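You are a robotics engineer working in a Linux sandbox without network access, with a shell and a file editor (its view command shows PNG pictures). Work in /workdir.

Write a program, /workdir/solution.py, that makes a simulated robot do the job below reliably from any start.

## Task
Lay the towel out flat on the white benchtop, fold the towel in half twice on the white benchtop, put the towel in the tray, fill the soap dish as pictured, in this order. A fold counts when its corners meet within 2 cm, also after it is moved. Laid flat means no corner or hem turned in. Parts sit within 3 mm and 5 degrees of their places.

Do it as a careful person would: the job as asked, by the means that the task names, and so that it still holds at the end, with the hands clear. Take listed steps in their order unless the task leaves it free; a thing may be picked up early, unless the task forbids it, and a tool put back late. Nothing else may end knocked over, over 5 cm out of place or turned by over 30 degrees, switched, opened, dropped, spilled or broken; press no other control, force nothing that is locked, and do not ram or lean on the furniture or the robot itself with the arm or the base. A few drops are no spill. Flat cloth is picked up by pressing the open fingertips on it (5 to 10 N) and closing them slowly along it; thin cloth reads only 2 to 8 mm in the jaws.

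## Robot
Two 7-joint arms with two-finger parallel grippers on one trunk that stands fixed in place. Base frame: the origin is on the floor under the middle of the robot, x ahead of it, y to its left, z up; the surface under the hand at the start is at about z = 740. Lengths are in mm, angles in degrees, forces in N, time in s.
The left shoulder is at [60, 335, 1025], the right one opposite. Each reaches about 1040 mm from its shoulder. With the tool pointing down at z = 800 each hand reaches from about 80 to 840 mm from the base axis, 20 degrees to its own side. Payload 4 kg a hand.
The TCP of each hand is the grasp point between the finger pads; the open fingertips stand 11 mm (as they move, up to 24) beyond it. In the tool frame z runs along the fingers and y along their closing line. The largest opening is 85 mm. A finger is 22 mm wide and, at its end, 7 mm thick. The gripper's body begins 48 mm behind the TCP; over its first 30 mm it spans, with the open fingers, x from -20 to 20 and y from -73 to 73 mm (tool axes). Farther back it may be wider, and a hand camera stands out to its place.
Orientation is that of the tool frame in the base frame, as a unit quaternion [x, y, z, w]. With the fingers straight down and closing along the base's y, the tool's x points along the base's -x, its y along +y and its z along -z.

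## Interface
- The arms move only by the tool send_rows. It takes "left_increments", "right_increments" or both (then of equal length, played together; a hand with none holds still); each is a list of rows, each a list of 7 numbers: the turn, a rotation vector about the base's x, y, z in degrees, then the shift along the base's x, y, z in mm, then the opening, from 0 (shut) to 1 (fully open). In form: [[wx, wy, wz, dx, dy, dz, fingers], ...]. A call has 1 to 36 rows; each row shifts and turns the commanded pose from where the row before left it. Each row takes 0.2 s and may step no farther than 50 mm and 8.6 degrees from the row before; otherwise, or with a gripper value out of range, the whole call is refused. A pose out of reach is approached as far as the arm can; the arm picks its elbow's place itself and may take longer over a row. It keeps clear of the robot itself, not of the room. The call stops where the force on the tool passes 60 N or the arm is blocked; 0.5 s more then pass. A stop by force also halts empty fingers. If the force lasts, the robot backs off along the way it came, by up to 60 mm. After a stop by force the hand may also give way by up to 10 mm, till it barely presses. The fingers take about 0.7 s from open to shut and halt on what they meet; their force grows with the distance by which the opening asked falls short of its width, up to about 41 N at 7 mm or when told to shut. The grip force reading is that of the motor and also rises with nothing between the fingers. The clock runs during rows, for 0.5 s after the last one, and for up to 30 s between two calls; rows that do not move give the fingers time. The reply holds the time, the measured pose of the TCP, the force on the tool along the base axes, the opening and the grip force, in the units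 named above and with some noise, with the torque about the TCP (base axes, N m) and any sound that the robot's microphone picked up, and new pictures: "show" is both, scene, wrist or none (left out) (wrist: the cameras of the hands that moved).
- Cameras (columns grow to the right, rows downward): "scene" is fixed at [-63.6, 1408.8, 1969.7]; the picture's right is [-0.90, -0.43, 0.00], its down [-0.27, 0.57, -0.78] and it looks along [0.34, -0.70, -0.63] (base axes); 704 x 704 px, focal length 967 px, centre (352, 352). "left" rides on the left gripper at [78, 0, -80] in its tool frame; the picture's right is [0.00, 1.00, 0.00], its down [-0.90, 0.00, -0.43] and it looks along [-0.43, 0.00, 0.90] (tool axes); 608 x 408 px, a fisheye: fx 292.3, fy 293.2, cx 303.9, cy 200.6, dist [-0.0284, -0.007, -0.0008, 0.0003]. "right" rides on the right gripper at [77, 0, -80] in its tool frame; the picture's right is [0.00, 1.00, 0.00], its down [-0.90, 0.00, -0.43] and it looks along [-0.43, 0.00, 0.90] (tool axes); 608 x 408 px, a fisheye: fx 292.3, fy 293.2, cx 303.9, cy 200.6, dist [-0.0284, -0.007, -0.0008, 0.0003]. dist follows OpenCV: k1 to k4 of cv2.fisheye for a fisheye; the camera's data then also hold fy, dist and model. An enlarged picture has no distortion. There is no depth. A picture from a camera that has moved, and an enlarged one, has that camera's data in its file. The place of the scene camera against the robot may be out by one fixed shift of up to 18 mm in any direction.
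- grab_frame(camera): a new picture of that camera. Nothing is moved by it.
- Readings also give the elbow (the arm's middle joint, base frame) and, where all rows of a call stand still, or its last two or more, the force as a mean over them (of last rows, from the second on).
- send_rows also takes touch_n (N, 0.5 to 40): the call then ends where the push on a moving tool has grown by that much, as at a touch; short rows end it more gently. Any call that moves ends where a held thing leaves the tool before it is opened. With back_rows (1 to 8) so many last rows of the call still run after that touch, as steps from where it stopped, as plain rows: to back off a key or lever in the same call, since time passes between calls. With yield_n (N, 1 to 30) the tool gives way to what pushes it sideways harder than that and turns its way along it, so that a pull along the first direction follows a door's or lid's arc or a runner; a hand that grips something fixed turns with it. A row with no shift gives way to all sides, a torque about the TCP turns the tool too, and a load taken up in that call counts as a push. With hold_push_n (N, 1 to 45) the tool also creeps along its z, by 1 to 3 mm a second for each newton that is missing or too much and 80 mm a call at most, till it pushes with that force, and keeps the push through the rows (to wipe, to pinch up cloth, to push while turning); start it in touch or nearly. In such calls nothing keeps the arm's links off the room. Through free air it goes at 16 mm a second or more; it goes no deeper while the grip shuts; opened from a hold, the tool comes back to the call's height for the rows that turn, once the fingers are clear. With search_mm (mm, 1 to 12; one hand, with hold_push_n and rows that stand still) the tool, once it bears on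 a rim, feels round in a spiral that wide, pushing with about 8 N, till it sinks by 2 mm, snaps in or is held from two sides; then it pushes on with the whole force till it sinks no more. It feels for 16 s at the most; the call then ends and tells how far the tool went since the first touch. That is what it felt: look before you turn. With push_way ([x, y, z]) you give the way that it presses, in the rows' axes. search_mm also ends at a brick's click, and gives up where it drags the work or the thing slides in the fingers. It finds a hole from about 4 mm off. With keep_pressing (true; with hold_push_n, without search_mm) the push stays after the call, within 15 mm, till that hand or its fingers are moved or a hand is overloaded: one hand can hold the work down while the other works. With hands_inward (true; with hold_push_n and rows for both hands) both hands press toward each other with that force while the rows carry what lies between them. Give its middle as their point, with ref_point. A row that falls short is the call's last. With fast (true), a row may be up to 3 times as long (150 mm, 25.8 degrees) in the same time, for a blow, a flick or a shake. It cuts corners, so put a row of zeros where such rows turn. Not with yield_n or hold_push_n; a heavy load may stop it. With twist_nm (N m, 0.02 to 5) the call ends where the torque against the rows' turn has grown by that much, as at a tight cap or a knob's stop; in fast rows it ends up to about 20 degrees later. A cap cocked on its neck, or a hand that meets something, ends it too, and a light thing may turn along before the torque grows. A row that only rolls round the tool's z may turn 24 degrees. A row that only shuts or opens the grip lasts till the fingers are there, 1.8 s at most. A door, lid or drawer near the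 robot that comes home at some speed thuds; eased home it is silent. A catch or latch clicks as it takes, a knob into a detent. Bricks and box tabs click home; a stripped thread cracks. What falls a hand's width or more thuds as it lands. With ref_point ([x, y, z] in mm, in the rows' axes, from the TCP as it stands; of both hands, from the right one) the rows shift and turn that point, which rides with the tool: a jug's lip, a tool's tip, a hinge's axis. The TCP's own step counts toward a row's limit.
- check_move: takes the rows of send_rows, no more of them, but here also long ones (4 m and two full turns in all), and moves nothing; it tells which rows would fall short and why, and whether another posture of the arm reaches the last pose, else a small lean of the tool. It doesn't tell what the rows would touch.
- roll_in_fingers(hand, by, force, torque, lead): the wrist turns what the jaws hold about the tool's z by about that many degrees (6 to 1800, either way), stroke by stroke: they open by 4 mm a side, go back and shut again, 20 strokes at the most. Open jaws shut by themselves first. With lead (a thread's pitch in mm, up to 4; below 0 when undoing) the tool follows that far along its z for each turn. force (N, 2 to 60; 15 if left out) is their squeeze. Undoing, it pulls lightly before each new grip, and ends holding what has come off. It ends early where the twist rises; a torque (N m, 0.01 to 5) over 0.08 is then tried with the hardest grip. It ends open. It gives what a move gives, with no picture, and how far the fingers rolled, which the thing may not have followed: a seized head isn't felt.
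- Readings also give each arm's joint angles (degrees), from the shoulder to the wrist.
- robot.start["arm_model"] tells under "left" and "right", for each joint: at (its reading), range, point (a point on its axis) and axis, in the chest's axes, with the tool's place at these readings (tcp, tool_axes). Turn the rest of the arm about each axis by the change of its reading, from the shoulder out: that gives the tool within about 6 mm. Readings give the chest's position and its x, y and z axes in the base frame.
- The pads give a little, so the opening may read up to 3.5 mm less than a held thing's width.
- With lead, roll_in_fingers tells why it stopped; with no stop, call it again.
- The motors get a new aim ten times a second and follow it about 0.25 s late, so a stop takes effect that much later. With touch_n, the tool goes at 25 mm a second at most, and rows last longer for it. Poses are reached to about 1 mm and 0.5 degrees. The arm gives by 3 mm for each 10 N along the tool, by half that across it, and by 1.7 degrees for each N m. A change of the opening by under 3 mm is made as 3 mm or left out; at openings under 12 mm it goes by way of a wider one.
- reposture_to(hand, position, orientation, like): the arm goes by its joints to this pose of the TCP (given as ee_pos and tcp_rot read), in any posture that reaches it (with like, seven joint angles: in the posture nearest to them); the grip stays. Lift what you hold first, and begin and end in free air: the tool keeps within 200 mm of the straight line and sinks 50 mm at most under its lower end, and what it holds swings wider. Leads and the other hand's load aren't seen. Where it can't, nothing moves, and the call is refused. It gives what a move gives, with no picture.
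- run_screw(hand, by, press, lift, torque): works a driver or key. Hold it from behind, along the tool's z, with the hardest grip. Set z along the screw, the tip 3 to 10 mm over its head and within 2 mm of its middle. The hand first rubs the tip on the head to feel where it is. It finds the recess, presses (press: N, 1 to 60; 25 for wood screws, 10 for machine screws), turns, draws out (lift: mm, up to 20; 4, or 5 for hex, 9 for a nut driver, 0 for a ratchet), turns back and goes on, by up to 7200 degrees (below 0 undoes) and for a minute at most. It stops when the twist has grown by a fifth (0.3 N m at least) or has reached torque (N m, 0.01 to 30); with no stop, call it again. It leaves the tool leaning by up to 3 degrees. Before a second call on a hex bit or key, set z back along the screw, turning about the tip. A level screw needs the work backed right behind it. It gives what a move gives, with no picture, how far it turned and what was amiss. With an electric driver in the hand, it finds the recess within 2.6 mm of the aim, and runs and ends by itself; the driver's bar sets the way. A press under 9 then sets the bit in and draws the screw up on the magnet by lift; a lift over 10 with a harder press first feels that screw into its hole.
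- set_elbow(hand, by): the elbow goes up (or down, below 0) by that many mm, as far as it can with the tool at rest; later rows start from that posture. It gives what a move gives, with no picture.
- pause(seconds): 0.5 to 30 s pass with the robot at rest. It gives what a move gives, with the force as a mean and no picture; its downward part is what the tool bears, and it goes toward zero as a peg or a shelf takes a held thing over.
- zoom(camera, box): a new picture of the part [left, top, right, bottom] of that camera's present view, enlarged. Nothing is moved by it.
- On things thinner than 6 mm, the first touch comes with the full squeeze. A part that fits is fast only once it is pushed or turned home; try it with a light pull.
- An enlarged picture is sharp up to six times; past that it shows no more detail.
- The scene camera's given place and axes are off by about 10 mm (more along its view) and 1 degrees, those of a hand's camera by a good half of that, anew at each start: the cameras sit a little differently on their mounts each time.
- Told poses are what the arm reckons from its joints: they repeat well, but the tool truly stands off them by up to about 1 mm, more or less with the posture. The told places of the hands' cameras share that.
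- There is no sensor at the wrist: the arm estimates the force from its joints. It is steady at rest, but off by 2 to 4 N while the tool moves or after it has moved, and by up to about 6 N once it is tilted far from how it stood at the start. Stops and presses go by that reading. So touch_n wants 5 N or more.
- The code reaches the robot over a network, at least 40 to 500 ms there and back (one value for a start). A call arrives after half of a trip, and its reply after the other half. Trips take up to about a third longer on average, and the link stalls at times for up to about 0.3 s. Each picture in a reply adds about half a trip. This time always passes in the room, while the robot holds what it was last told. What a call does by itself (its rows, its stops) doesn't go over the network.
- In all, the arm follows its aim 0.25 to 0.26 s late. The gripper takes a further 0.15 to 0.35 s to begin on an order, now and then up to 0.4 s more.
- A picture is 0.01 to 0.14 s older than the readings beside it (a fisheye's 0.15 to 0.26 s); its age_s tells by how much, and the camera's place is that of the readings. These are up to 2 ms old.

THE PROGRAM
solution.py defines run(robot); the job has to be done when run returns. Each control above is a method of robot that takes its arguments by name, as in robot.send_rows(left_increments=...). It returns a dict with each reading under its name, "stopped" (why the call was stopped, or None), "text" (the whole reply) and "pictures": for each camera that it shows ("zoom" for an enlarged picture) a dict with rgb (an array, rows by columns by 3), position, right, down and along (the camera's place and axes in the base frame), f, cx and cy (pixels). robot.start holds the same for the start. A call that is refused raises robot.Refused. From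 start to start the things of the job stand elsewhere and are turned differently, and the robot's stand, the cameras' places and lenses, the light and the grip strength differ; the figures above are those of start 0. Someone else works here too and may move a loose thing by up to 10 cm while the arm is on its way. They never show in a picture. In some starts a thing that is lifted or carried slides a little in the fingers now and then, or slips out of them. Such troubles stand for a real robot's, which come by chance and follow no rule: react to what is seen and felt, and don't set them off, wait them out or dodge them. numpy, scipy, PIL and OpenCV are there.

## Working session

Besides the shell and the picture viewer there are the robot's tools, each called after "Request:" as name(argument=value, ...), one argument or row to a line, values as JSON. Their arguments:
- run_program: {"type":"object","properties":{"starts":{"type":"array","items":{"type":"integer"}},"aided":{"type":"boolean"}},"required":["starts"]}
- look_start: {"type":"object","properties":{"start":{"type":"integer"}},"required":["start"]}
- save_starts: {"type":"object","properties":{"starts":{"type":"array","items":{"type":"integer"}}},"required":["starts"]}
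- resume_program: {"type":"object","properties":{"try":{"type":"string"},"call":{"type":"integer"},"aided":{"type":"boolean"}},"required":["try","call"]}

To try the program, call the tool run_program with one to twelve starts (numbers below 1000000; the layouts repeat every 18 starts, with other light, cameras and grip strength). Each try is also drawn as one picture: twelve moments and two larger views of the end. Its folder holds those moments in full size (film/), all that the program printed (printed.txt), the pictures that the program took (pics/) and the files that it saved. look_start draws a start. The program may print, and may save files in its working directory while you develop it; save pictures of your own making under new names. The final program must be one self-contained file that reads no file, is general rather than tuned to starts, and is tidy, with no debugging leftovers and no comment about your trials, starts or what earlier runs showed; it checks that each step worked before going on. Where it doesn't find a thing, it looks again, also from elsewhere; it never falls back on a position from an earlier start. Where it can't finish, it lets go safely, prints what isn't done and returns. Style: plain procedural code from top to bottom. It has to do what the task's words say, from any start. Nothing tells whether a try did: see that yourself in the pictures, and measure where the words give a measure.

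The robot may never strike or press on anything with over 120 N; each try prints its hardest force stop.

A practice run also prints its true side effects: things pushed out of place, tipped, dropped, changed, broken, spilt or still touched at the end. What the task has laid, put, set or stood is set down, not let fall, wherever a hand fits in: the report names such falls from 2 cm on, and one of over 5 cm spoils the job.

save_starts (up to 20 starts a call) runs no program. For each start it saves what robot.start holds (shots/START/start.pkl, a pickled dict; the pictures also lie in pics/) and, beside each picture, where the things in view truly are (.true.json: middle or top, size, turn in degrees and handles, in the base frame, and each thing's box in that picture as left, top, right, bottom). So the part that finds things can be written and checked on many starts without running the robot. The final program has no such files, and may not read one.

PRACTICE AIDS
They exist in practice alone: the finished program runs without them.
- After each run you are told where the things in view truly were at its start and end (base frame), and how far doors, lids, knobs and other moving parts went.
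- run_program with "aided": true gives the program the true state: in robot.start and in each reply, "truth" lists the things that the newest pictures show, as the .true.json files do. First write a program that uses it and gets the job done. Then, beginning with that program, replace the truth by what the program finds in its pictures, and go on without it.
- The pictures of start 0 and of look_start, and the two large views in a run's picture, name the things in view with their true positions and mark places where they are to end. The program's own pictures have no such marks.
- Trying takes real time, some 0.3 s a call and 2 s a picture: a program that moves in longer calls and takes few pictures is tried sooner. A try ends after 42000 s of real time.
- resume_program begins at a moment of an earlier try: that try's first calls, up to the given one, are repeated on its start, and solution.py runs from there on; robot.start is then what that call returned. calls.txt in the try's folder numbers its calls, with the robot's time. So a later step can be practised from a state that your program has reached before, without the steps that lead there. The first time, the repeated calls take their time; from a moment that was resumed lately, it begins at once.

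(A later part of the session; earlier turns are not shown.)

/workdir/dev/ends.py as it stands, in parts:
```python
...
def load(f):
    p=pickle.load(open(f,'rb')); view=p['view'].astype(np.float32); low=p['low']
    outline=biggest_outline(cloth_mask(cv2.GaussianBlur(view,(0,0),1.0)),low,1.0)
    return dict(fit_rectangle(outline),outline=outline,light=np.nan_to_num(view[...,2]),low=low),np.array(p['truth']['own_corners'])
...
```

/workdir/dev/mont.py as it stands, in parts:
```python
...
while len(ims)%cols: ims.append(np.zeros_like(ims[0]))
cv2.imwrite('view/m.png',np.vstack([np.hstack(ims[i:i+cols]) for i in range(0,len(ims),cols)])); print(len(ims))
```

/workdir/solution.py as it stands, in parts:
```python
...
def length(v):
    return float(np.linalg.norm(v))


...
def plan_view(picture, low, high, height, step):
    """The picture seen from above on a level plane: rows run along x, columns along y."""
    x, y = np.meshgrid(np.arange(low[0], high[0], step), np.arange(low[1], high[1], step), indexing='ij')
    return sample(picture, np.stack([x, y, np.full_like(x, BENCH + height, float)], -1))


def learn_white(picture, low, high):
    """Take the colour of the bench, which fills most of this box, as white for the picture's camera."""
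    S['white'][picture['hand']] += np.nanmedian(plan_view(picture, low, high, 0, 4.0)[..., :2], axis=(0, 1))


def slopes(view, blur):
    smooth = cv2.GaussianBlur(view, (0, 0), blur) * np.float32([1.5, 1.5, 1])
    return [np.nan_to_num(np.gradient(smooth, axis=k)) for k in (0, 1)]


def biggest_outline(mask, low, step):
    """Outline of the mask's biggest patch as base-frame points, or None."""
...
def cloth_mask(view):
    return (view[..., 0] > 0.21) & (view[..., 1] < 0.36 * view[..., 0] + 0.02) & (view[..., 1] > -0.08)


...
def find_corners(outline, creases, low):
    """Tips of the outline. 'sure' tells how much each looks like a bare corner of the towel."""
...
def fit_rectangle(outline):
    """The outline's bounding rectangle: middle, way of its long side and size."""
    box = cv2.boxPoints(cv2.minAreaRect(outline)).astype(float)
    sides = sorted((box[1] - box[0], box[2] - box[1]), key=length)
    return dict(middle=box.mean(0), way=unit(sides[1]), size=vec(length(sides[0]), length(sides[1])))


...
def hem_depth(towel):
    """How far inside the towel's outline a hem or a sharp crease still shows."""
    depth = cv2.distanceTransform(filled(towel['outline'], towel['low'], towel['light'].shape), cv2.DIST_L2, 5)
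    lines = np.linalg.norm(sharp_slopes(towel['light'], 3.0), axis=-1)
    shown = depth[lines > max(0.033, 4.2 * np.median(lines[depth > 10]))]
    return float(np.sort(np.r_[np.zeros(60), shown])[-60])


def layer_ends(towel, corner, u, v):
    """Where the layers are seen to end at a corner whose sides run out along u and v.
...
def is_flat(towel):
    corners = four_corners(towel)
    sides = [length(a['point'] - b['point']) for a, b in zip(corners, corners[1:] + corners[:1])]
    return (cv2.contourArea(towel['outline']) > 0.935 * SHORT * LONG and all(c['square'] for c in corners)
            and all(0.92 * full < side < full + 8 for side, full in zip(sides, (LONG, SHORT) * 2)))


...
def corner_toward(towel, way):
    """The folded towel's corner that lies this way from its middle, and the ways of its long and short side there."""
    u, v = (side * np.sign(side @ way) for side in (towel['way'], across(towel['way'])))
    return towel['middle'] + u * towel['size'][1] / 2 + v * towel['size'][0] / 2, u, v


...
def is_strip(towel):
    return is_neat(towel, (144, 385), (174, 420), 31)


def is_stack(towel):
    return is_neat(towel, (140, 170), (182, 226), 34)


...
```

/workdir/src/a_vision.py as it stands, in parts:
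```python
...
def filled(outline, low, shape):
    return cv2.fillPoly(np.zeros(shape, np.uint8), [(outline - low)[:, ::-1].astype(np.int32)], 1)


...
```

```bash
cd /workdir; cat > dev/replay.py <<'EOF'
# offline story of clean runs from their pictures: python dev/replay.py RUN [starts]
import sys,glob,json,os,cv2,numpy as np,importlib.util as U
from scipy.spatial.transform import Rotation
sp=U.spec_from_file_location('s',os.environ.get('SOL','solution.py')); m=U.module_from_spec(sp); sp.loader.exec_module(m)
np.set_printoptions(suppress=True,precision=0,linewidth=200)
def pic(f,hand):
    j=json.load(open(f[:-4]+'.json')); j['rgb']=cv2.imread(f)[...,::-1]; j['position']=np.array(j['position']); j['hand']=hand; j['tool']=Rotation.identity(); return j
num=lambda f:int(os.path.basename(f).split('_')[0])
def views(d):
    S=m.S; S.clear(); S.update(mount={h:np.zeros(6) for h in m.HANDS},white={h:np.zeros(2) for h in m.HANDS})
    T={int(l.split()[0]):float(l.split()[1]) for l in open(d+'/calls.txt')}
    fs=sorted(glob.glob(d+'/pics/*_right.png')+glob.glob(d+'/pics/*_left.png'),key=num); fs=[f for f in fs if num(f)>0]
    m.learn_white(pic(fs[0],'right'),(450,-400),(750,400)); S['white']['left']=None
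    for f in fs:
        hand='left' if 'left' in f else 'right'; z=d+'/pics/%03d_zoom.png'%(num(f)+1)
        if not os.path.exists(z): continue
        w,n=pic(f,hand),pic(z,hand); h=w['position'][2]
        if abs(w['along'][0]+.215)>.12 or abs(w['right'][1]+1)>.01 or abs(h-1169)>25 or n['f']>600: continue
        place=w['position'][:2]+(-60,0)
        if hand=='left':
            S['white']['left']=np.zeros(2); m.learn_white(w,place+(-60,-330),place+(100,-220))
        low,high=place-(330,440),place+(330,520)
        whole,near=(m.plan_view(p,low,high,4,1.0) for p in (w,n)); view=np.where(np.isnan(near),whole,near)
        o=m.biggest_outline(m.cloth_mask(cv2.GaussianBlur(view,(0,0),1.0)),low,1.0)
        if o is None or cv2.contourArea(o)<8000: continue
        e=np.hypot(*m.slopes(view,1.2))
        yield num(f),T.get(num(f),0),hand,place,view,dict(m.fit_rectangle(o),outline=o,corners=m.find_corners(o,e[...,2],low),edges=e.max(-1),light=np.nan_to_num(view[...,2]),low=low)
def meet(t,way):
    c,u,v=m.corner_toward(t,way); E=m.layer_ends(t,c,u,v); return max(m.length(a-b) for a in E for b in E),np.ptp(E@v),E
def rgb(view):
    G=np.nan_to_num(view); return (np.exp(np.stack([G[...,2]-G[...,1],G[...,2],G[...,2]+G[...,0]],-1))-10).clip(0,255).astype(np.uint8)
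if __name__=='__main__':
  for d in sorted(glob.glob('runs/%s_start*'%sys.argv[1])):
    if sys.argv[2:] and d.split('start')[1] not in sys.argv[2:]: continue
    out=[]
    for n,t0,hand,place,view,t in views(d):
        s=t['size']; fill=cv2.contourArea(t['outline'])/np.prod(s); tag='%d:'%n
        if m.is_flat(t): tag='\n   '+tag+'FLAT'
        elif s[1]>370 and s[0]<190 and fill>.8:
            tag+='strip%s(%dx%d h%d'%('' if m.is_strip(t) else 'X',*s,m.hem_depth(t))
            off=place-t['middle']
            if abs(off[1])>120: tag+=' end%+d %.0f/%.0f'%(np.sign(off[1]),*meet(t,np.array([1,np.sign(off[1])]))[:2])
            tag+=')'
        elif s[1]<240 and s[0]>130 and fill>.8 and n>100:
            tag+=('TRAY' if hand=='left' else 'stack')+('' if m.is_stack(t) else 'X')+'(%dx%d h%d'%(*s,m.hem_depth(t))
            off=place-t['middle']
            if hand=='left' or (80<m.length(off)<170 and off[0]>0 and off[1]<0): tag+=' m%.1f'%meet(t,np.array([1,1.]) if hand=='left' and 0 else (off+(20,0) if hand=='left' else np.array([1,-1.])))[0]
            tag+=')'
        else: tag+='%d%%'%(cv2.contourArea(t['outline'])/1200)
        out.append(tag)
    print(d[5:],' '.join(out),flush=True)
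EOF
for s in 48 49 50 51 52 53 54 55 56 57 58 59; do python dev/replay.py 056 $s > /tmp/r$s.txt 2>&1 & done; wait; cat /tmp/r4[89].txt /tmp/r5?.txt; nproc
```

```text
056_start48 78:26% 91:39% 107:65% 121:52% 
   137:FLAT 152:strip(158x401 h8) 163:strip(152x399 h10) 166:strip(152x402 h11 end+1 13/4) 169:strip(151x398 h11 end-1 7/6) 185:stack(162x204 h12) 188:stack(165x203 h17 m17.1) 196:stack(163x202 h18 m17.0) 199:stack(164x202 h16 m16.8) 202:stack(156x203 h14) 218:TRAY(168x212 h22 m23.6) 223:stack(169x212 h20) 238:18% 249:37% 269:22% 280:32% 293:46% 306:46% 
   320:FLAT 335:92% 349:strip(157x399 h27) 359:strip(158x397 h28) 362:strip(160x401 h30 end+1 13/6) 365:stripX(160x397 h42 end-1 7/5) 380:stack(166x204 h8) 383:stack(165x203 h11 m5.9) 390:stack(164x202 h11 m6.0) 393:stack(164x203 h10 m7.1) 396:stack(166x202 h10) 411:TRAY(171x209 h6 m10.7)
056_start49 90:30% 104:26% 117:31% 129:58% 143:52% 
   162:FLAT 177:strip(163x404 h13) 187:strip(158x406 h15) 190:strip(158x401 h16 end+1 16/6) 193:strip(159x409 h15 end-1 8/4) 214:stack(157x205 h11) 218:stack(158x205 h14 m12.1) 225:stack(157x206 h16 m12.9) 228:stack(157x205 h14 m11.9) 231:stack(157x207 h10) 247:TRAY(162x217 h11 m11.9)
056_start50 66:27% 79:42% 95:41% 110:55% 124:50% 143:89% 159:92% 174:strip(150x400 h10) 184:strip(149x399 h11) 187:strip(149x399 h12 end+1 17/7) 190:strip(148x403 h12 end-1 4/4) 206:stack(157x206 h11) 209:stack(161x206 h14 m20.2) 221:22% 234:35% 247:45% 265:78% 280:92% 294:strip(151x397 h15) 303:strip(149x398 h16) 307:strip(150x398 h19 end+1 19/11) 310:strip(149x398 h16) 321:strip(145x418 h4 end-1 2/1) 334:53% 346:52% 360:90% 375:91% 394:58% 405:33% 418:34% 424:36% 435:46% 447:52% 463:52% 474:38% 486:58% 505:92% 519:strip(155x397 h16) 528:strip(152x396 h17) 531:strip(153x398 h18 end+1 16/4) 534:strip(153x397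 h19 end-1 7/7) 549:stack(153x201 h7) 552:stack(154x199 h11 m9.2) 559:stack(153x197 h10 m8.5) 562:stack(154x197 h10 m9.2) 565:stack(157x199 h9) 579:TRAY(161x208 h11 m18.4) 584:stack(171x204 h11) 599:stackX(139x190 h15) 610:13% 620:16% 631:28% 643:40% 656:43% 668:43% 684:85% 699:91% 712:strip(150x405 h7) 721:strip(149x406 h7) 724:strip(150x405 h10 end+1 17/9) 728:strip(149x408 h10 end-1 8/6) 742:stack(154x206 h10) 745:stack(158x208 h13 m13.9) 752:stack(156x205 h14 m13.6) 755:stack(156x205 h12 m12.6) 758:stack(156x205 h12) 773:TRAY(164x217 h14 m14.8)
056_start51 89:28% 102:37% 117:39% 
   136:FLAT 151:strip(162x404 h18) 162:strip(160x405 h20) 165:strip(160x405 h21 end+1 15/3) 168:strip(160x405 h22 end-1 5/3) 184:stack(162x212 h4) 187:stack(156x215 h9 m3.9) 195:stack(162x211 h10 m4.1) 198:stack(161x211 h10 m2.2) 201:stack(162x209 h3) 217:TRAY(166x213 h6 m9.5)
056_start52 109:26% 122:45% 137:38% 151:33% 169:80% 180:43% 194:33% 214:79% 225:49% 238:59% 
   256:FLAT 270:strip(160x399 h22) 279:strip(159x399 h26) 282:strip(160x398 h28 end+1 17/3) 286:strip(160x400 h28 end-1 4/2) 301:stack(165x203 h4) 304:stack(158x200 h9 m8.2) 311:stack(162x198 h7 m8.1) 314:stack(160x198 h7 m9.4) 317:stack(163x203 h5) 332:TRAY(171x206 h11 m23.9) 337:stack(175x211 h7) 352:stackX(137x201 h5) 363:37% 375:37% 388:47% 
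   402:FLAT 417:90% 
   434:FLAT 447:strip(155x401 h8) 457:strip(150x399 h8) 460:strip(150x399 h10 end+1 13/7) 463:strip(150x400 h8 end-1 2/1) 477:stack(156x204 h8) 480:stack(158x202 h14 m13.6) 488:stack(157x201 h16 m12.2) 491:stack(158x202 h14 m13.6) 494:stack(156x204 h7) 508:TRAY(164x210 h11 m15.8)
056_start53 90:27% 104:41% 118:55% 
   137:FLAT 152:strip(166x413 h14) 163:strip(161x412 h15) 166:strip(160x405 h17 end+1 18/2) 169:strip(162x416 h18 end-1 4/4) 185:stack(159x211 h10) 188:stack(165x208 h13 m14.2) 196:stack(164x209 h13 m16.3) 199:stack(165x208 h13 m14.2) 202:stack(163x211 h10) 218:TRAY(171x212 h13 m27.3) 222:stack(178x218 h11) 238:20% 249:30% 263:26% 274:23% 285:44% 298:51% 311:54% 
   328:FLAT 342:strip(168x412 h4) 352:strip(161x412 h4) 355:strip(158x406 h8 end+1 9/5) 358:strip(159x413 h3 end-1 3/3) 378:stack(159x211 h13) 381:stack(163x213 h16 m15.1) 388:stack(162x213 h17 m17.1) 391:stack(162x212 h16 m17.5) 409:TRAY(168x214 h18 m22.0) 414:stack(174x222 h16) 428:stackX(130x211 h12) 439:22% 450:stackX(174x214 h37) 460:23% 471:29% 482:60% 494:56% 511:51% 521:38% 534:55% 
   547:FLAT 561:stripX(158x420 h10) 570:strip(152x419 h12) 573:strip(151x413 h14 end+1 13/6) 576:stripX(153x423 h13 end-1 2/1) 591:stack(160x208 h7) 594:stack(161x207 h14 m10.2) 601:stack(161x207 h12 m10.0) 604:stack(161x207 h13 m10.0) 607:stack(160x206 h5) 622:TRAY(163x211 h10 m12.0)
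056_start54 91:28% 105:49% 119:42% 139:97% 155:100% 
   172:FLAT 186:strip(164x415 h8) 196:strip(159x415 h10) 199:strip(159x416 h14 end+1 16/2) 203:strip(159x416 h10 end-1 10/8) 218:stack(160x212 h9) 221:stack(159x212 h12 m11.3) 229:stack(158x211 h13 m11.7) 232:stack(159x211 h11 m11.1) 235:21% 251:TRAY(158x211 h10 m16.1)
056_start55 92:27% 105:53% 120:42% 139:91% 154:strip(156x397 h17) 165:strip(155x397 h20) 168:strip(155x396 h20 end+1 20/6) 171:strip(155x398 h20 end-1 6/4) 187:stack(160x204 h6) 190:stack(160x205 h8 m22.2) 202:23% 216:66% 229:52% 243:92% 258:strip(155x399 h14) 267:strip(152x398 h17) 271:strip(151x396 h17 end+1 12/5) 274:strip(151x400 h17 end-1 4/4) 289:stack(159x203 h27) 292:stack(158x203 h30 m12.0) 300:stack(156x203 h30 m13.7) 303:stack(157x203 h29 m12.7) 306:stack(156x203 h23) 321:TRAY(162x214 h20 m17.9) 325:stack(171x211 h15) 340:30% 351:53% 364:51% 381:87% 396:91% 410:strip(150x398 h11) 419:strip(153x400 h13) 422:strip(152x396 h13 end+1 7/1) 426:strip(152x403 h13 end-1 6/5) 440:stack(159x204 h9) 443:stack(159x206 h13 m15.1) 451:stack(158x206 h17 m16.1) 454:stack(159x205 h14 m15.0) 457:stack(157x204 h8) 471:TRAY(162x211 h9 m10.0)
056_start56 90:26% 104:39% 119:42% 133:41% 
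   149:FLAT 164:strip(161x401 h5) 174:strip(154x398 h6) 177:strip(153x405 h9 end+1 11/6) 180:strip(152x395 h7 end-1 1/1) 196:stack(152x207 h15) 199:stack(152x207 h18 m18.6) 211:15% 222:stack(153x182 h16) 235:35% 246:33% 257:38% 270:49% 287:91% 
   302:FLAT 316:strip(152x403 h21) 326:strip(153x402 h20) 329:strip(156x405 h23 end+1 15/9) 332:strip(154x397 h23 end-1 6/6) 347:stack(160x210 h13) 350:stack(157x206 h14 m15.3) 357:stack(157x206 h15 m15.3) 360:stack(157x206 h15 m14.7) 363:stack(158x211 h12) 378:TRAY(164x211 h13 m12.8)
056_start57 92:25% 106:19% 119:28% 131:46% 145:49% 163:88% 178:strip(155x389 h17) 188:strip(152x390 h21) 191:strip(153x388 h23 end+1 12/1) 195:strip(153x393 h23 end-1 7/6) 210:stack(152x192 h13) 213:stack(153x194 h19 m9.2) 221:stack(152x194 h19 m10.8) 224:stack(153x193 h17 m9.9) 227:stack(156x192 h13) 243:TRAY(166x214 h15 m10.0)
056_start58 78:26% 92:49% 107:43% 127:96% 
   143:FLAT 158:strip(161x407 h30) 170:stripX(161x432 h20 end-1 3/3) 184:48% 197:37% 
   212:FLAT 226:strip(158x406 h18) 236:strip(155x404 h20) 239:strip(157x407 h20 end+1 14/6) 242:strip(157x402 h20 end-1 4/3) 258:stack(163x202 h6) 261:stack(161x202 h10 m12.8) 268:stack(160x200 h11 m11.7) 271:stack(160x200 h11 m12.2) 274:stack(161x198 h11) 290:TRAY(166x214 h15 m4.4) 294:stack(177x211 h14) 310:18% 321:29% 334:49% 347:41% 360:48% 
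   374:FLAT 387:strip(163x407 h6) 397:strip(157x403 h8) 400:strip(156x410 h10 end+1 11/5) 403:strip(155x402 h10 end-1 6/3) 418:stack(155x208 h13) 421:stack(155x207 h18 m16.3) 428:stack(154x206 h17 m18.0) 431:stack(155x206 h17 m16.0) 434:stack(157x205 h14) 451:TRAY(162x217 h18 m20.0) 455:stack(176x215 h15) 471:stack(160x202 h10) 482:14% 492:stackX(158x183 h34) 503:22% 513:27% 524:36% 536:52% 
   553:FLAT 
   568:FLAT 581:strip(155x410 h21) 590:strip(156x410 h21) 593:strip(159x416 h24 end+1 14/2) 597:stripX(158x408 h40 end-1 11/11) 600:strip(156x410 h21) 612:41% 625:71% 638:77% 659:30% 672:29% 683:25% 693:27% 703:66% 716:54% 
   731:FLAT 745:strip(161x404 h7) 754:strip(156x403 h8) 757:strip(156x407 h10 end+1 8/2) 760:strip(155x400 h10 end-1 7/4) 774:stack(156x208 h14) 777:stack(157x208 h18 m14.1) 785:stack(155x207 h19 m14.9) 788:stack(156x207 h18 m15.0) 791:stack(157x207 h13) 805:TRAY(162x219 h19 m15.0)
056_start59 78:27% 91:44% 106:49% 
   126:FLAT 141:strip(164x406 h12) 152:strip(159x404 h14) 155:strip(159x405 h16 end+1 13/3) 158:strip(158x405 h15 end-1 13/9) 174:stack(157x205 h10) 178:stack(161x203 h11 m16.3) 185:stack(160x203 h15 m15.6) 189:stack(161x202 h12 m15.6) 192:stack(158x206 h7) 208:TRAYX(182x233 h26 m19.2) 212:33% 228:stackX(136x206 h2) 239:29% 251:28% 262:46% 275:49% 292:45% 303:53% 316:52% 
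   330:FLAT 344:strip(161x402 h26) 353:strip(160x402 h28) 356:strip(161x405 h29 end+1 16/10) 359:strip(160x402 h27) 370:57% 383:52% 397:97% 411:88% 426:94% 448:28% 460:47% 475:53% 491:45% 501:39% 514:36% 530:94% 
   546:FLAT 560:strip(154x413 h11) 569:strip(153x413 h13) 572:strip(154x415 h15 end+1 16/5) 575:strip(154x415 h15 end-1 4/3) 590:stack(156x211 h9) 593:stack(161x210 h13 m13.6) 600:stack(160x210 h14 m15.0) 603:stack(161x209 h13 m15.0) 606:stack(158x210 h10) 620:32% 625:33% 639:20% 650:16% 660:15% 670:30% 683:40% 695:41% 708:59% 721:53% 731:48% 744:42% 756:41% 768:46% 785:78% 795:49% 808:54% 824:61% 834:42% 847:53% 
   860:FLAT 873:strip(160x405 h14) 882:strip(154x404 h16) 885:strip(154x405 h17 end+1 12/7) 888:strip(153x404 h16 end-1 3/3) 903:stack(156x211 h15) 906:stack(160x206 h18 m17.7) 913:stack(160x205 h18 m19.6) 916:stack(161x205 h18 m17.7) 919:stack(159x210 h14) 933:30% 937:31% 952:18% 962:26% 972:26% 983:42% 995:47% 1011:94% 1025:95% 1039:strip(155x410 h20) 1048:strip(152x408 h21) 1051:strip(155x413 h23 end+1 14/10) 1054:strip(154x405 h23 end-1 14/11) 1057:strip(152x408 h20) 1067:43% 1079:49% 1092:53% 
   1108:FLAT 1121:strip(165x405 h4) 1130:strip(158x404 h5) 1133:stripX(157x406 h40 end+1 6/3) 1136:strip(156x401 h29 end-1 3/2) 1151:stack(153x210 h18) 1154:stack(158x209 h22 m20.2) 1161:stack(157x208 h25 m20.9) 1164:stack(158x208 h23 m21.2) 1174:27% 1186:49% 1198:33% 1212:77% 1222:49% 1234:32%
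2
```

```bash
cd /workdir; cat > dev/traym.py <<'EOF'
import sys; sys.path.insert(0,'dev')
from replay import *
import pickle
R=[]
for d in sorted(glob.glob('runs/05[26]_start*')):
    fs=sorted(glob.glob(d+'/pics/*_right.png')+glob.glob(d+'/pics/*_left.png'),key=num); fs=[f for f in fs if num(f)>0]
    S=m.S; S.clear(); S.update(mount={h:np.zeros(6) for h in m.HANDS},white={h:np.zeros(2) for h in m.HANDS})
    m.learn_white(pic(fs[0],'right'),(450,-400),(750,400))
    for i,f in enumerate(fs):
        z=d+'/pics/%03d_zoom.png'%(num(f)+1)
        if 'left' not in f: continue
        if not os.path.exists(z):
            p=pic(f,'left'); c=p['position'][:2]
            # bench just beyond the lifted corner
            lift=p; continue
        w,n=pic(f,'left'),pic(z,'left'); place=w['position'][:2]+(-60,0)
        S['white']['left']=np.zeros(2)
        v=m.plan_view(lift,lift['position'][:2]-150,lift['position'][:2]+150,0,4.0); ok=(np.abs(v[...,0])<.2)&(v[...,2]>np.nanpercentile(v[...,2],50)); wl=np.median(v[ok][:,:2],0)
        S['white']['left']=wl
        low,high=place-(230,230),place+(230,230)
        whole,near=(m.plan_view(p,low,high,4,1.0) for p in (w,n)); view=np.where(np.isnan(near),whole,near)
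        R.append(dict(id=d[5:].replace('_start','/')+' %d'%num(f),view=view,low=low,w=w,n=n,white=wl,place=place))
pickle.dump(R,open('/tmp/trays.pkl','wb'))
ims=[]
for r in R:
    if not any(k in r['id'] for k in ('/59','/58','/41','/55 3')): continue
    v=cv2.GaussianBlur(r['view'],(0,0),1.0); im=rgb(r['view']); mk=m.cloth_mask(v); o=im.copy(); o[mk]=o[mk]//2+(0,100,0)
    rat=np.clip(np.nan_to_num(v[...,1]/np.maximum(v[...,0],.05))*255,0,255).astype(np.uint8); red=np.clip(np.nan_to_num(v[...,0])*400,0,255).astype(np.uint8)
    col=np.vstack([im,o,np.dstack([rat]*3),np.dstack([red]*3)])[:, :]; col=cv2.resize(col,None,fx=.5,fy=.5,interpolation=cv2.INTER_AREA); cv2.putText(col,r['id'],(4,14),0,.5,(255,0,0),1); ims.append(col); print(r['id'],r['white'].round(2).tolist())
cv2.imwrite('view/m.png',np.hstack(ims)); print(len(R))
EOF
python dev/traym.py
```

```text
052/41 207 [0.11999999731779099, 0.14000000059604645]
056/55 321 [-0.0, 0.029999999329447746]
056/58 290 [0.05000000074505806, 0.09000000357627869]
056/58 451 [0.05000000074505806, 0.09000000357627869]
056/58 805 [0.05000000074505806, 0.07999999821186066]
056/59 208 [0.03999999910593033, 0.10000000149011612]
056/59 620 [0.05000000074505806, 0.10000000149011612]
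056/59 933 [0.05000000074505806, 0.10000000149011612]Traceback (most recent call last):
  File "/workdir/dev/traym.py", line 30, in <module>
    cv2.imwrite('view/m.png',np.hstack(ims)); print(len(R))
                             ~~~~~~~~~^^^^^
    return _nx.concatenate(arrs, 1, dtype=dtype, casting=casting)
           ~~~~~~~~~~~~~~~^^^^^^^^^^^^^^^^^^^^^^^^^^^^^^^^^^^^^^^
ValueError: all the input array dimensions except for the concatenation axis must match exactly, but along dimension 0, the array at index 0 has size 920 and the array at index 6 has size 922
```

View /workdir/view/m.png

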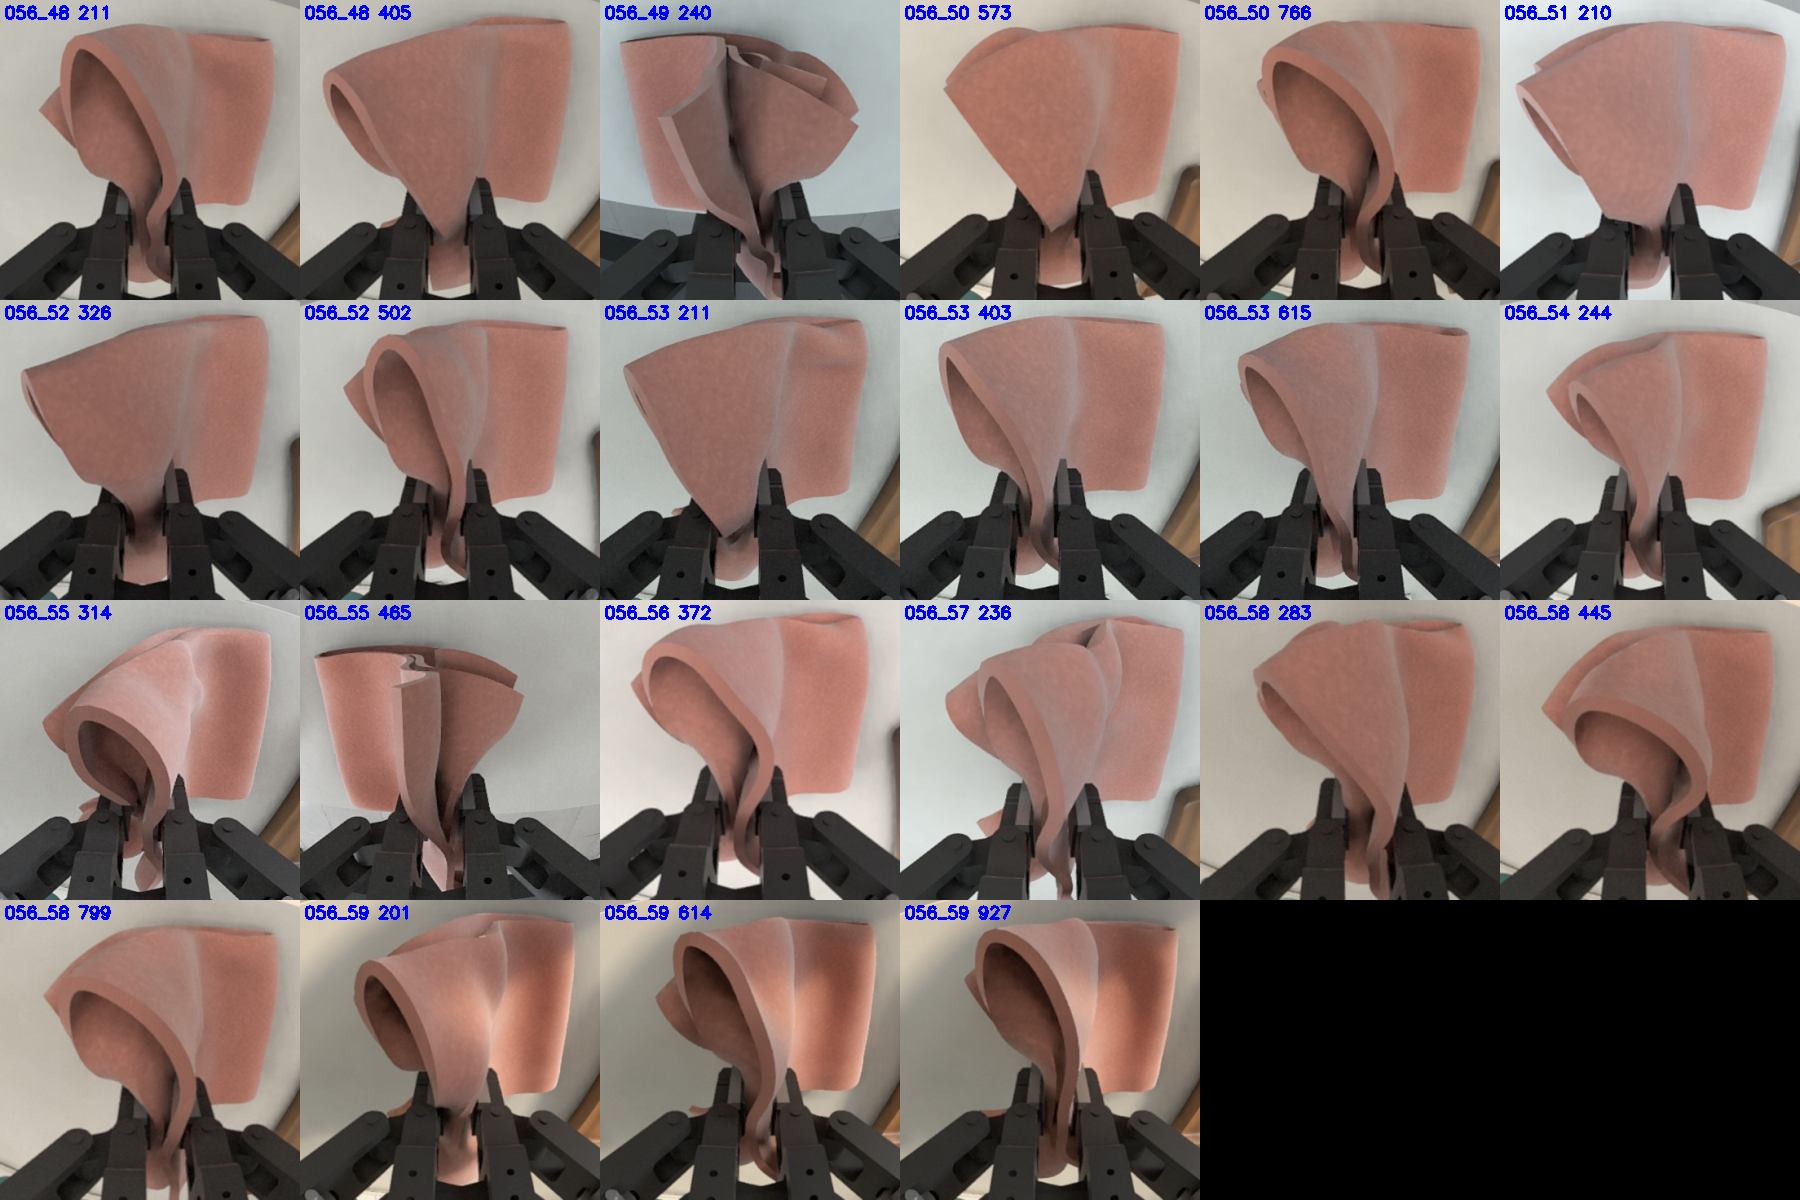

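```bash
cd /workdir; sed -i 's/col=cv2.resize(col,None,fx=.5,fy=.5,/col=cv2.resize(col,(230,920),/' dev/traym.py; python dev/traym.py | tail -1
```

```text
39
```

View /workdir/view/m.png

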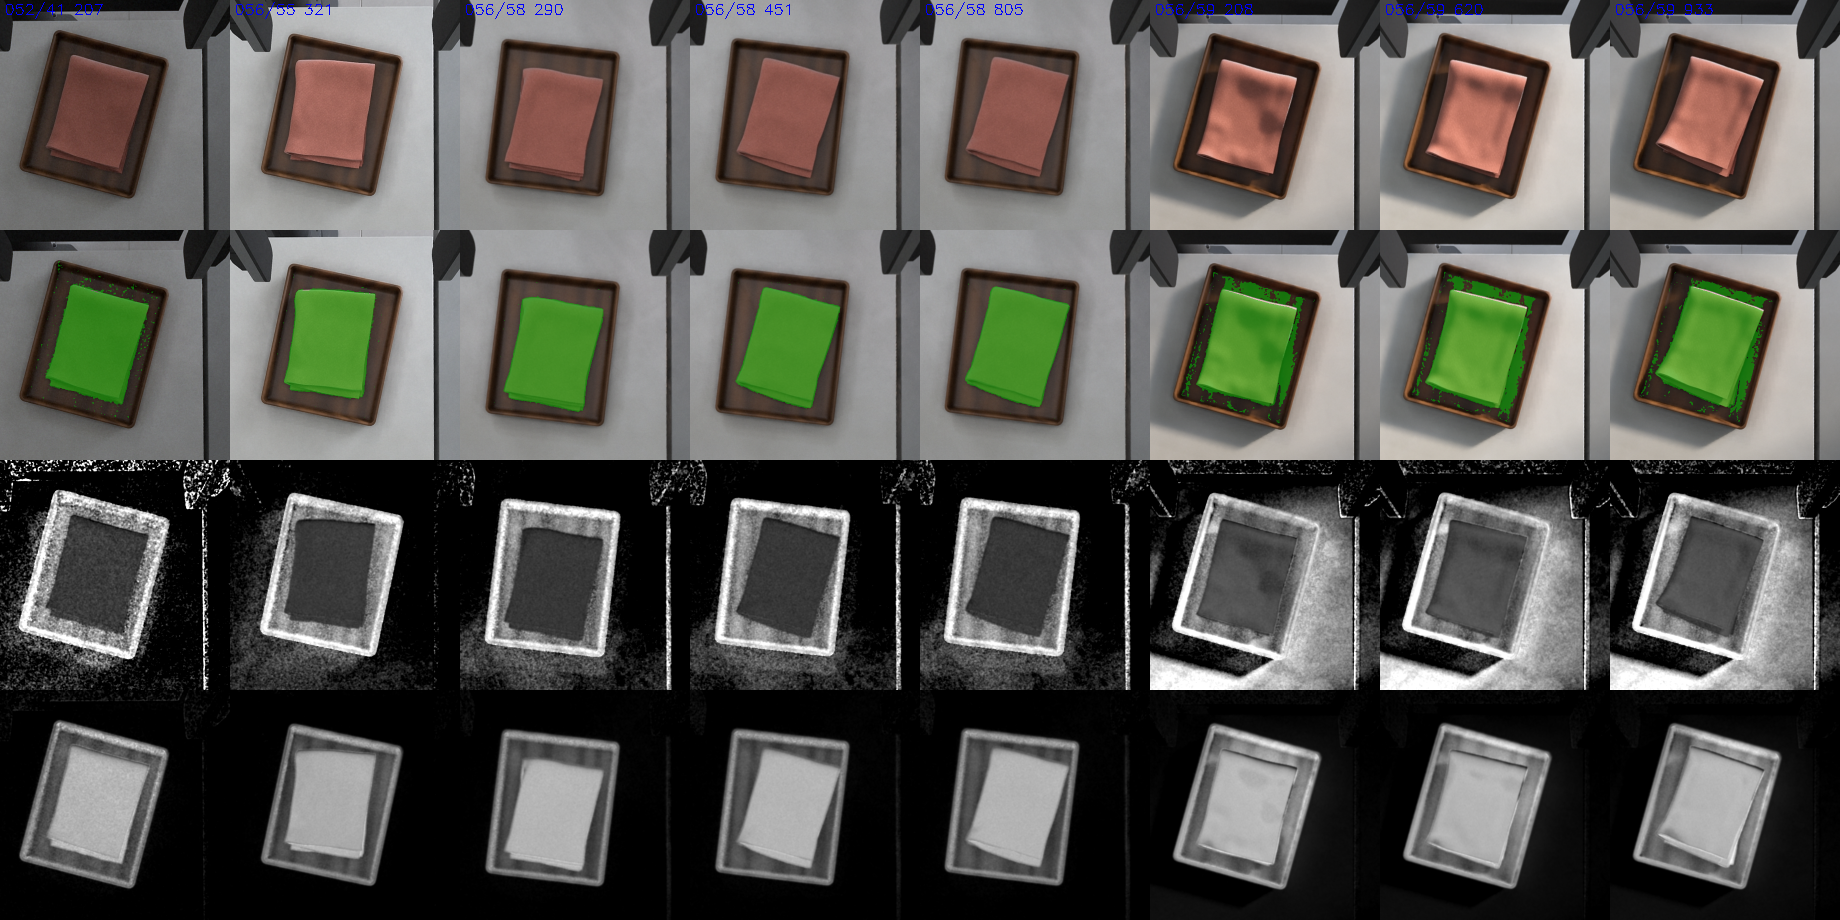

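```bash
cd /workdir; cat > dev/traym2.py <<'EOF'
import sys; sys.path.insert(0,'dev')
from replay import *
import pickle
np.set_printoptions(precision=2)
R=pickle.load(open('/tmp/trays.pkl','rb'))
for r in R:
    v=cv2.GaussianBlur(r['view'],(0,0),1.0); mk=m.cloth_mask(v)&(v[...,0]>.3)
    red=v[...,2]+v[...,0]
    c=np.median(v[mk],0); mk&=red>np.median(red[mk])-.6
    o=m.biggest_outline(mk,r['low'],1.0); F=m.filled(o,r['low'],mk.shape)
    inner=cv2.erode(F,np.ones((5,5),np.uint8))>0; ring=(cv2.dilate(F,np.ones((31,31),np.uint8))>0)&~(cv2.dilate(F,np.ones((7,7),np.uint8))>0)
    P=lambda a,q:np.nanpercentile(a,q)
    print('%-12s'%r['id'],'cloth',c,'red',P(v[...,0][inner],[.5,50]),'light-med',P(v[...,2][inner]-c[2],[.2,2]),'| floor red',P(v[...,0][ring],[50,90]),'ratio',P((v[...,1]/v[...,0])[ring],[10,50]),'light-med',P(v[...,2][ring]-c[2],[50,90]),'spill %.2f'%m.cloth_mask(v)[ring].mean())
EOF
python dev/traym2.py
```

```text
052/36 238   cloth [0.43 0.1  4.81] red [0.36 0.43] light-med [-0.42 -0.26] | floor red [0.17 0.23] ratio [0.42 0.52] light-med [-0.26 -0.17] spill 0.00
052/37 209   cloth [0.42 0.11 4.84] red [0.37 0.42] light-med [-0.41 -0.23] | floor red [0.18 0.21] ratio [0.42 0.52] light-med [-0.35 -0.26] spill 0.02
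052/38 261   cloth [0.41 0.1  4.81] red [0.35 0.41] light-med [-0.43 -0.22] | floor red [0.17 0.2 ] ratio [0.42 0.55] light-med [-0.31 -0.23] spill 0.00
052/39 240   cloth [0.43 0.08 4.47] red [0.37 0.43] light-med [-0.12 -0.1 ] | floor red [0.16 0.21] ratio [0.4  0.54] light-med [-0.45 -0.3 ] spill 0.01
052/40 352   cloth [0.44 0.1  4.6 ] red [0.37 0.44] light-med [-0.45 -0.27] | floor red [0.18 0.21] ratio [0.34 0.49] light-med [-0.3 -0.2] spill 0.02
052/40 649   cloth [0.44 0.1  4.58] red [0.36 0.44] light-med [-0.45 -0.3 ] | floor red [0.18 0.21] ratio [0.34 0.5 ] light-med [-0.29 -0.2 ] spill 0.01
052/40 888   cloth [0.44 0.1  4.64] red [0.39 0.44] light-med [-0.41 -0.25] | floor red [0.18 0.21] ratio [0.33 0.5 ] light-med [-0.28 -0.19] spill 0.02
052/41 207   cloth [0.45 0.1  4.3 ] red [0.38 0.45] light-med [-0.51 -0.39] | floor red [0.2  0.24] ratio [0.39 0.57] light-med [-0.36 -0.25] spill 0.05
052/42 300   cloth [0.41 0.12 4.44] red [0.24 0.41] light-med [-0.49 -0.43] | floor red [0.17 0.31] ratio [0.18 0.39] light-med [-0.69 -0.19] spill 0.15
052/43 237   cloth [0.42 0.13 4.87] red [0.36 0.42] light-med [-0.22 -0.18] | floor red [0.16 0.2 ] ratio [0.28 0.45] light-med [-0.43 -0.34] spill 0.04
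052/44 245   cloth [0.44 0.09 4.54] red [0.37 0.44] light-med [-0.13 -0.1 ] | floor red [0.18 0.22] ratio [0.43 0.56] light-med [-0.42 -0.36] spill 0.02
052/45 241   cloth [0.44 0.1  4.81] red [0.38 0.44] light-med [-0.43 -0.22] | floor red [0.16 0.19] ratio [0.34 0.47] light-med [-0.25 -0.18] spill 0.00
052/45 407   cloth [0.44 0.09 4.78] red [0.37 0.44] light-med [-0.42 -0.27] | floor red [0.16 0.19] ratio [0.36 0.48] light-med [-0.28 -0.22] spill 0.00
052/45 614   cloth [0.44 0.1  4.8 ] red [0.38 0.44] light-med [-0.47 -0.16] | floor red [0.16 0.24] ratio [0.35 0.48] light-med [-0.29 -0.21] spill 0.00
052/45 794   cloth [0.43 0.09 4.83] red [0.38 0.44] light-med [-0.47 -0.29] | floor red [0.17 0.2 ] ratio [0.35 0.49] light-med [-0.29 -0.2 ] spill 0.00
052/46 403   cloth [0.42 0.09 4.8 ] red [0.34 0.42] light-med [-0.58 -0.32] | floor red [0.15 0.2 ] ratio [0.03 0.25] light-med [-0.4  -0.24] spill 0.05
052/47 540   cloth [0.44 0.1  4.61] red [0.38 0.44] light-med [-0.39 -0.2 ] | floor red [0.18 0.21] ratio [0.37 0.51] light-med [-0.28 -0.19] spill 0.00
056/48 218   cloth [0.44 0.1  4.67] red [0.37 0.44] light-med [-0.46 -0.34] | floor red [0.18 0.21] ratio [0.45 0.55] light-med [-0.28 -0.18] spill 0.00
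056/48 411   cloth [0.44 0.1  4.75] red [0.35 0.44] light-med [-0.1  -0.06] | floor red [0.17 0.2 ] ratio [0.42 0.54] light-med [-0.29 -0.22] spill 0.00
056/49 247   cloth [0.43 0.1  4.77] red [0.37 0.43] light-med [-0.4  -0.18] | floor red [0.17 0.2 ] ratio [0.4  0.52] light-med [-0.28 -0.19] spill 0.00
056/50 579   cloth [0.43 0.1  4.76] red [0.36 0.43] light-med [-0.49 -0.07] | floor red [0.17 0.2 ] ratio [0.44 0.55] light-med [-0.28 -0.17] spill 0.01
056/50 773   cloth [0.43 0.1  4.82] red [0.36 0.43] light-med [-0.42 -0.3 ] | floor red [0.17 0.2 ] ratio [0.44 0.54] light-med [-0.26 -0.17] spill 0.00
056/51 217   cloth [0.42 0.1  4.89] red [0.35 0.42] light-med [-0.12 -0.03] | floor red [0.18 0.21] ratio [0.39 0.49] light-med [-0.22 -0.15] spill 0.00
056/52 332   cloth [0.43 0.11 4.78] red [0.35 0.43] light-med [-0.34 -0.16] | floor red [0.18 0.21] ratio [0.45 0.54] light-med [-0.24 -0.17] spill 0.00
056/52 508   cloth [0.42 0.11 4.78] red [0.36 0.42] light-med [-0.33 -0.16] | floor red [0.18 0.22] ratio [0.44 0.54] light-med [-0.25 -0.16] spill 0.00
056/53 218   cloth [0.43 0.1  4.86] red [0.35 0.43] light-med [-0.43 -0.24] | floor red [0.17 0.2 ] ratio [0.42 0.52] light-med [-0.27 -0.19] spill 0.00
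056/53 409   cloth [0.43 0.1  4.75] red [0.37 0.43] light-med [-0.44 -0.29] | floor red [0.17 0.19] ratio [0.4  0.52] light-med [-0.27 -0.17] spill 0.00
056/53 622   cloth [0.43 0.1  4.79] red [0.37 0.43] light-med [-0.46 -0.14] | floor red [0.17 0.2 ] ratio [0.39 0.52] light-med [-0.27 -0.17] spill 0.01
056/54 251   cloth [0.42 0.1  4.88] red [0.36 0.42] light-med [-0.45 -0.18] | floor red [0.18 0.21] ratio [0.44 0.55] light-med [-0.25 -0.17] spill 0.00
056/55 321   cloth [0.43 0.1  4.72] red [0.37 0.43] light-med [-0.52 -0.37] | floor red [0.17 0.21] ratio [0.39 0.51] light-med [-0.49 -0.41] spill 0.02
056/55 471   cloth [0.43 0.09 4.71] red [0.35 0.43] light-med [-0.46 -0.15] | floor red [0.18 0.21] ratio [0.36 0.49] light-med [-0.45 -0.38] spill 0.03
056/56 378   cloth [0.42 0.1  4.83] red [0.36 0.42] light-med [-0.34 -0.2 ] | floor red [0.18 0.2 ] ratio [0.45 0.55] light-med [-0.24 -0.18] spill 0.00
056/57 243   cloth [0.43 0.09 4.71] red [0.37 0.43] light-med [-0.55 -0.28] | floor red [0.16 0.19] ratio [0.33 0.44] light-med [-0.26 -0.16] spill 0.01
056/58 290   cloth [0.45 0.1  4.56] red [0.37 0.45] light-med [-0.44 -0.34] | floor red [0.18 0.21] ratio [0.36 0.49] light-med [-0.29 -0.19] spill 0.01
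056/58 451   cloth [0.45 0.1  4.57] red [0.37 0.45] light-med [-0.47 -0.24] | floor red [0.18 0.22] ratio [0.38 0.5 ] light-med [-0.33 -0.21] spill 0.00
056/58 805   cloth [0.45 0.1  4.57] red [0.38 0.45] light-med [-0.53 -0.29] | floor red [0.18 0.22] ratio [0.37 0.49] light-med [-0.32 -0.22] spill 0.01
056/59 208   cloth [0.45 0.14 4.65] red [0.36 0.46] light-med [-0.47 -0.44] | floor red [0.25 0.37] ratio [0.3  0.42] light-med [-0.89 -0.78] spill 0.40
056/59 620   cloth [0.45 0.14 4.81] red [0.37 0.45] light-med [-0.52 -0.48] | floor red [0.27 0.38] ratio [0.29 0.42] light-med [-0.93 -0.82] spill 0.44
056/59 933   cloth [0.45 0.14 4.76] red [0.33 0.45] light-med [-0.49 -0.4 ] | floor red [0.27 0.39] ratio [0.25 0.42] light-med [-0.98 -0.79] spill 0.48
```

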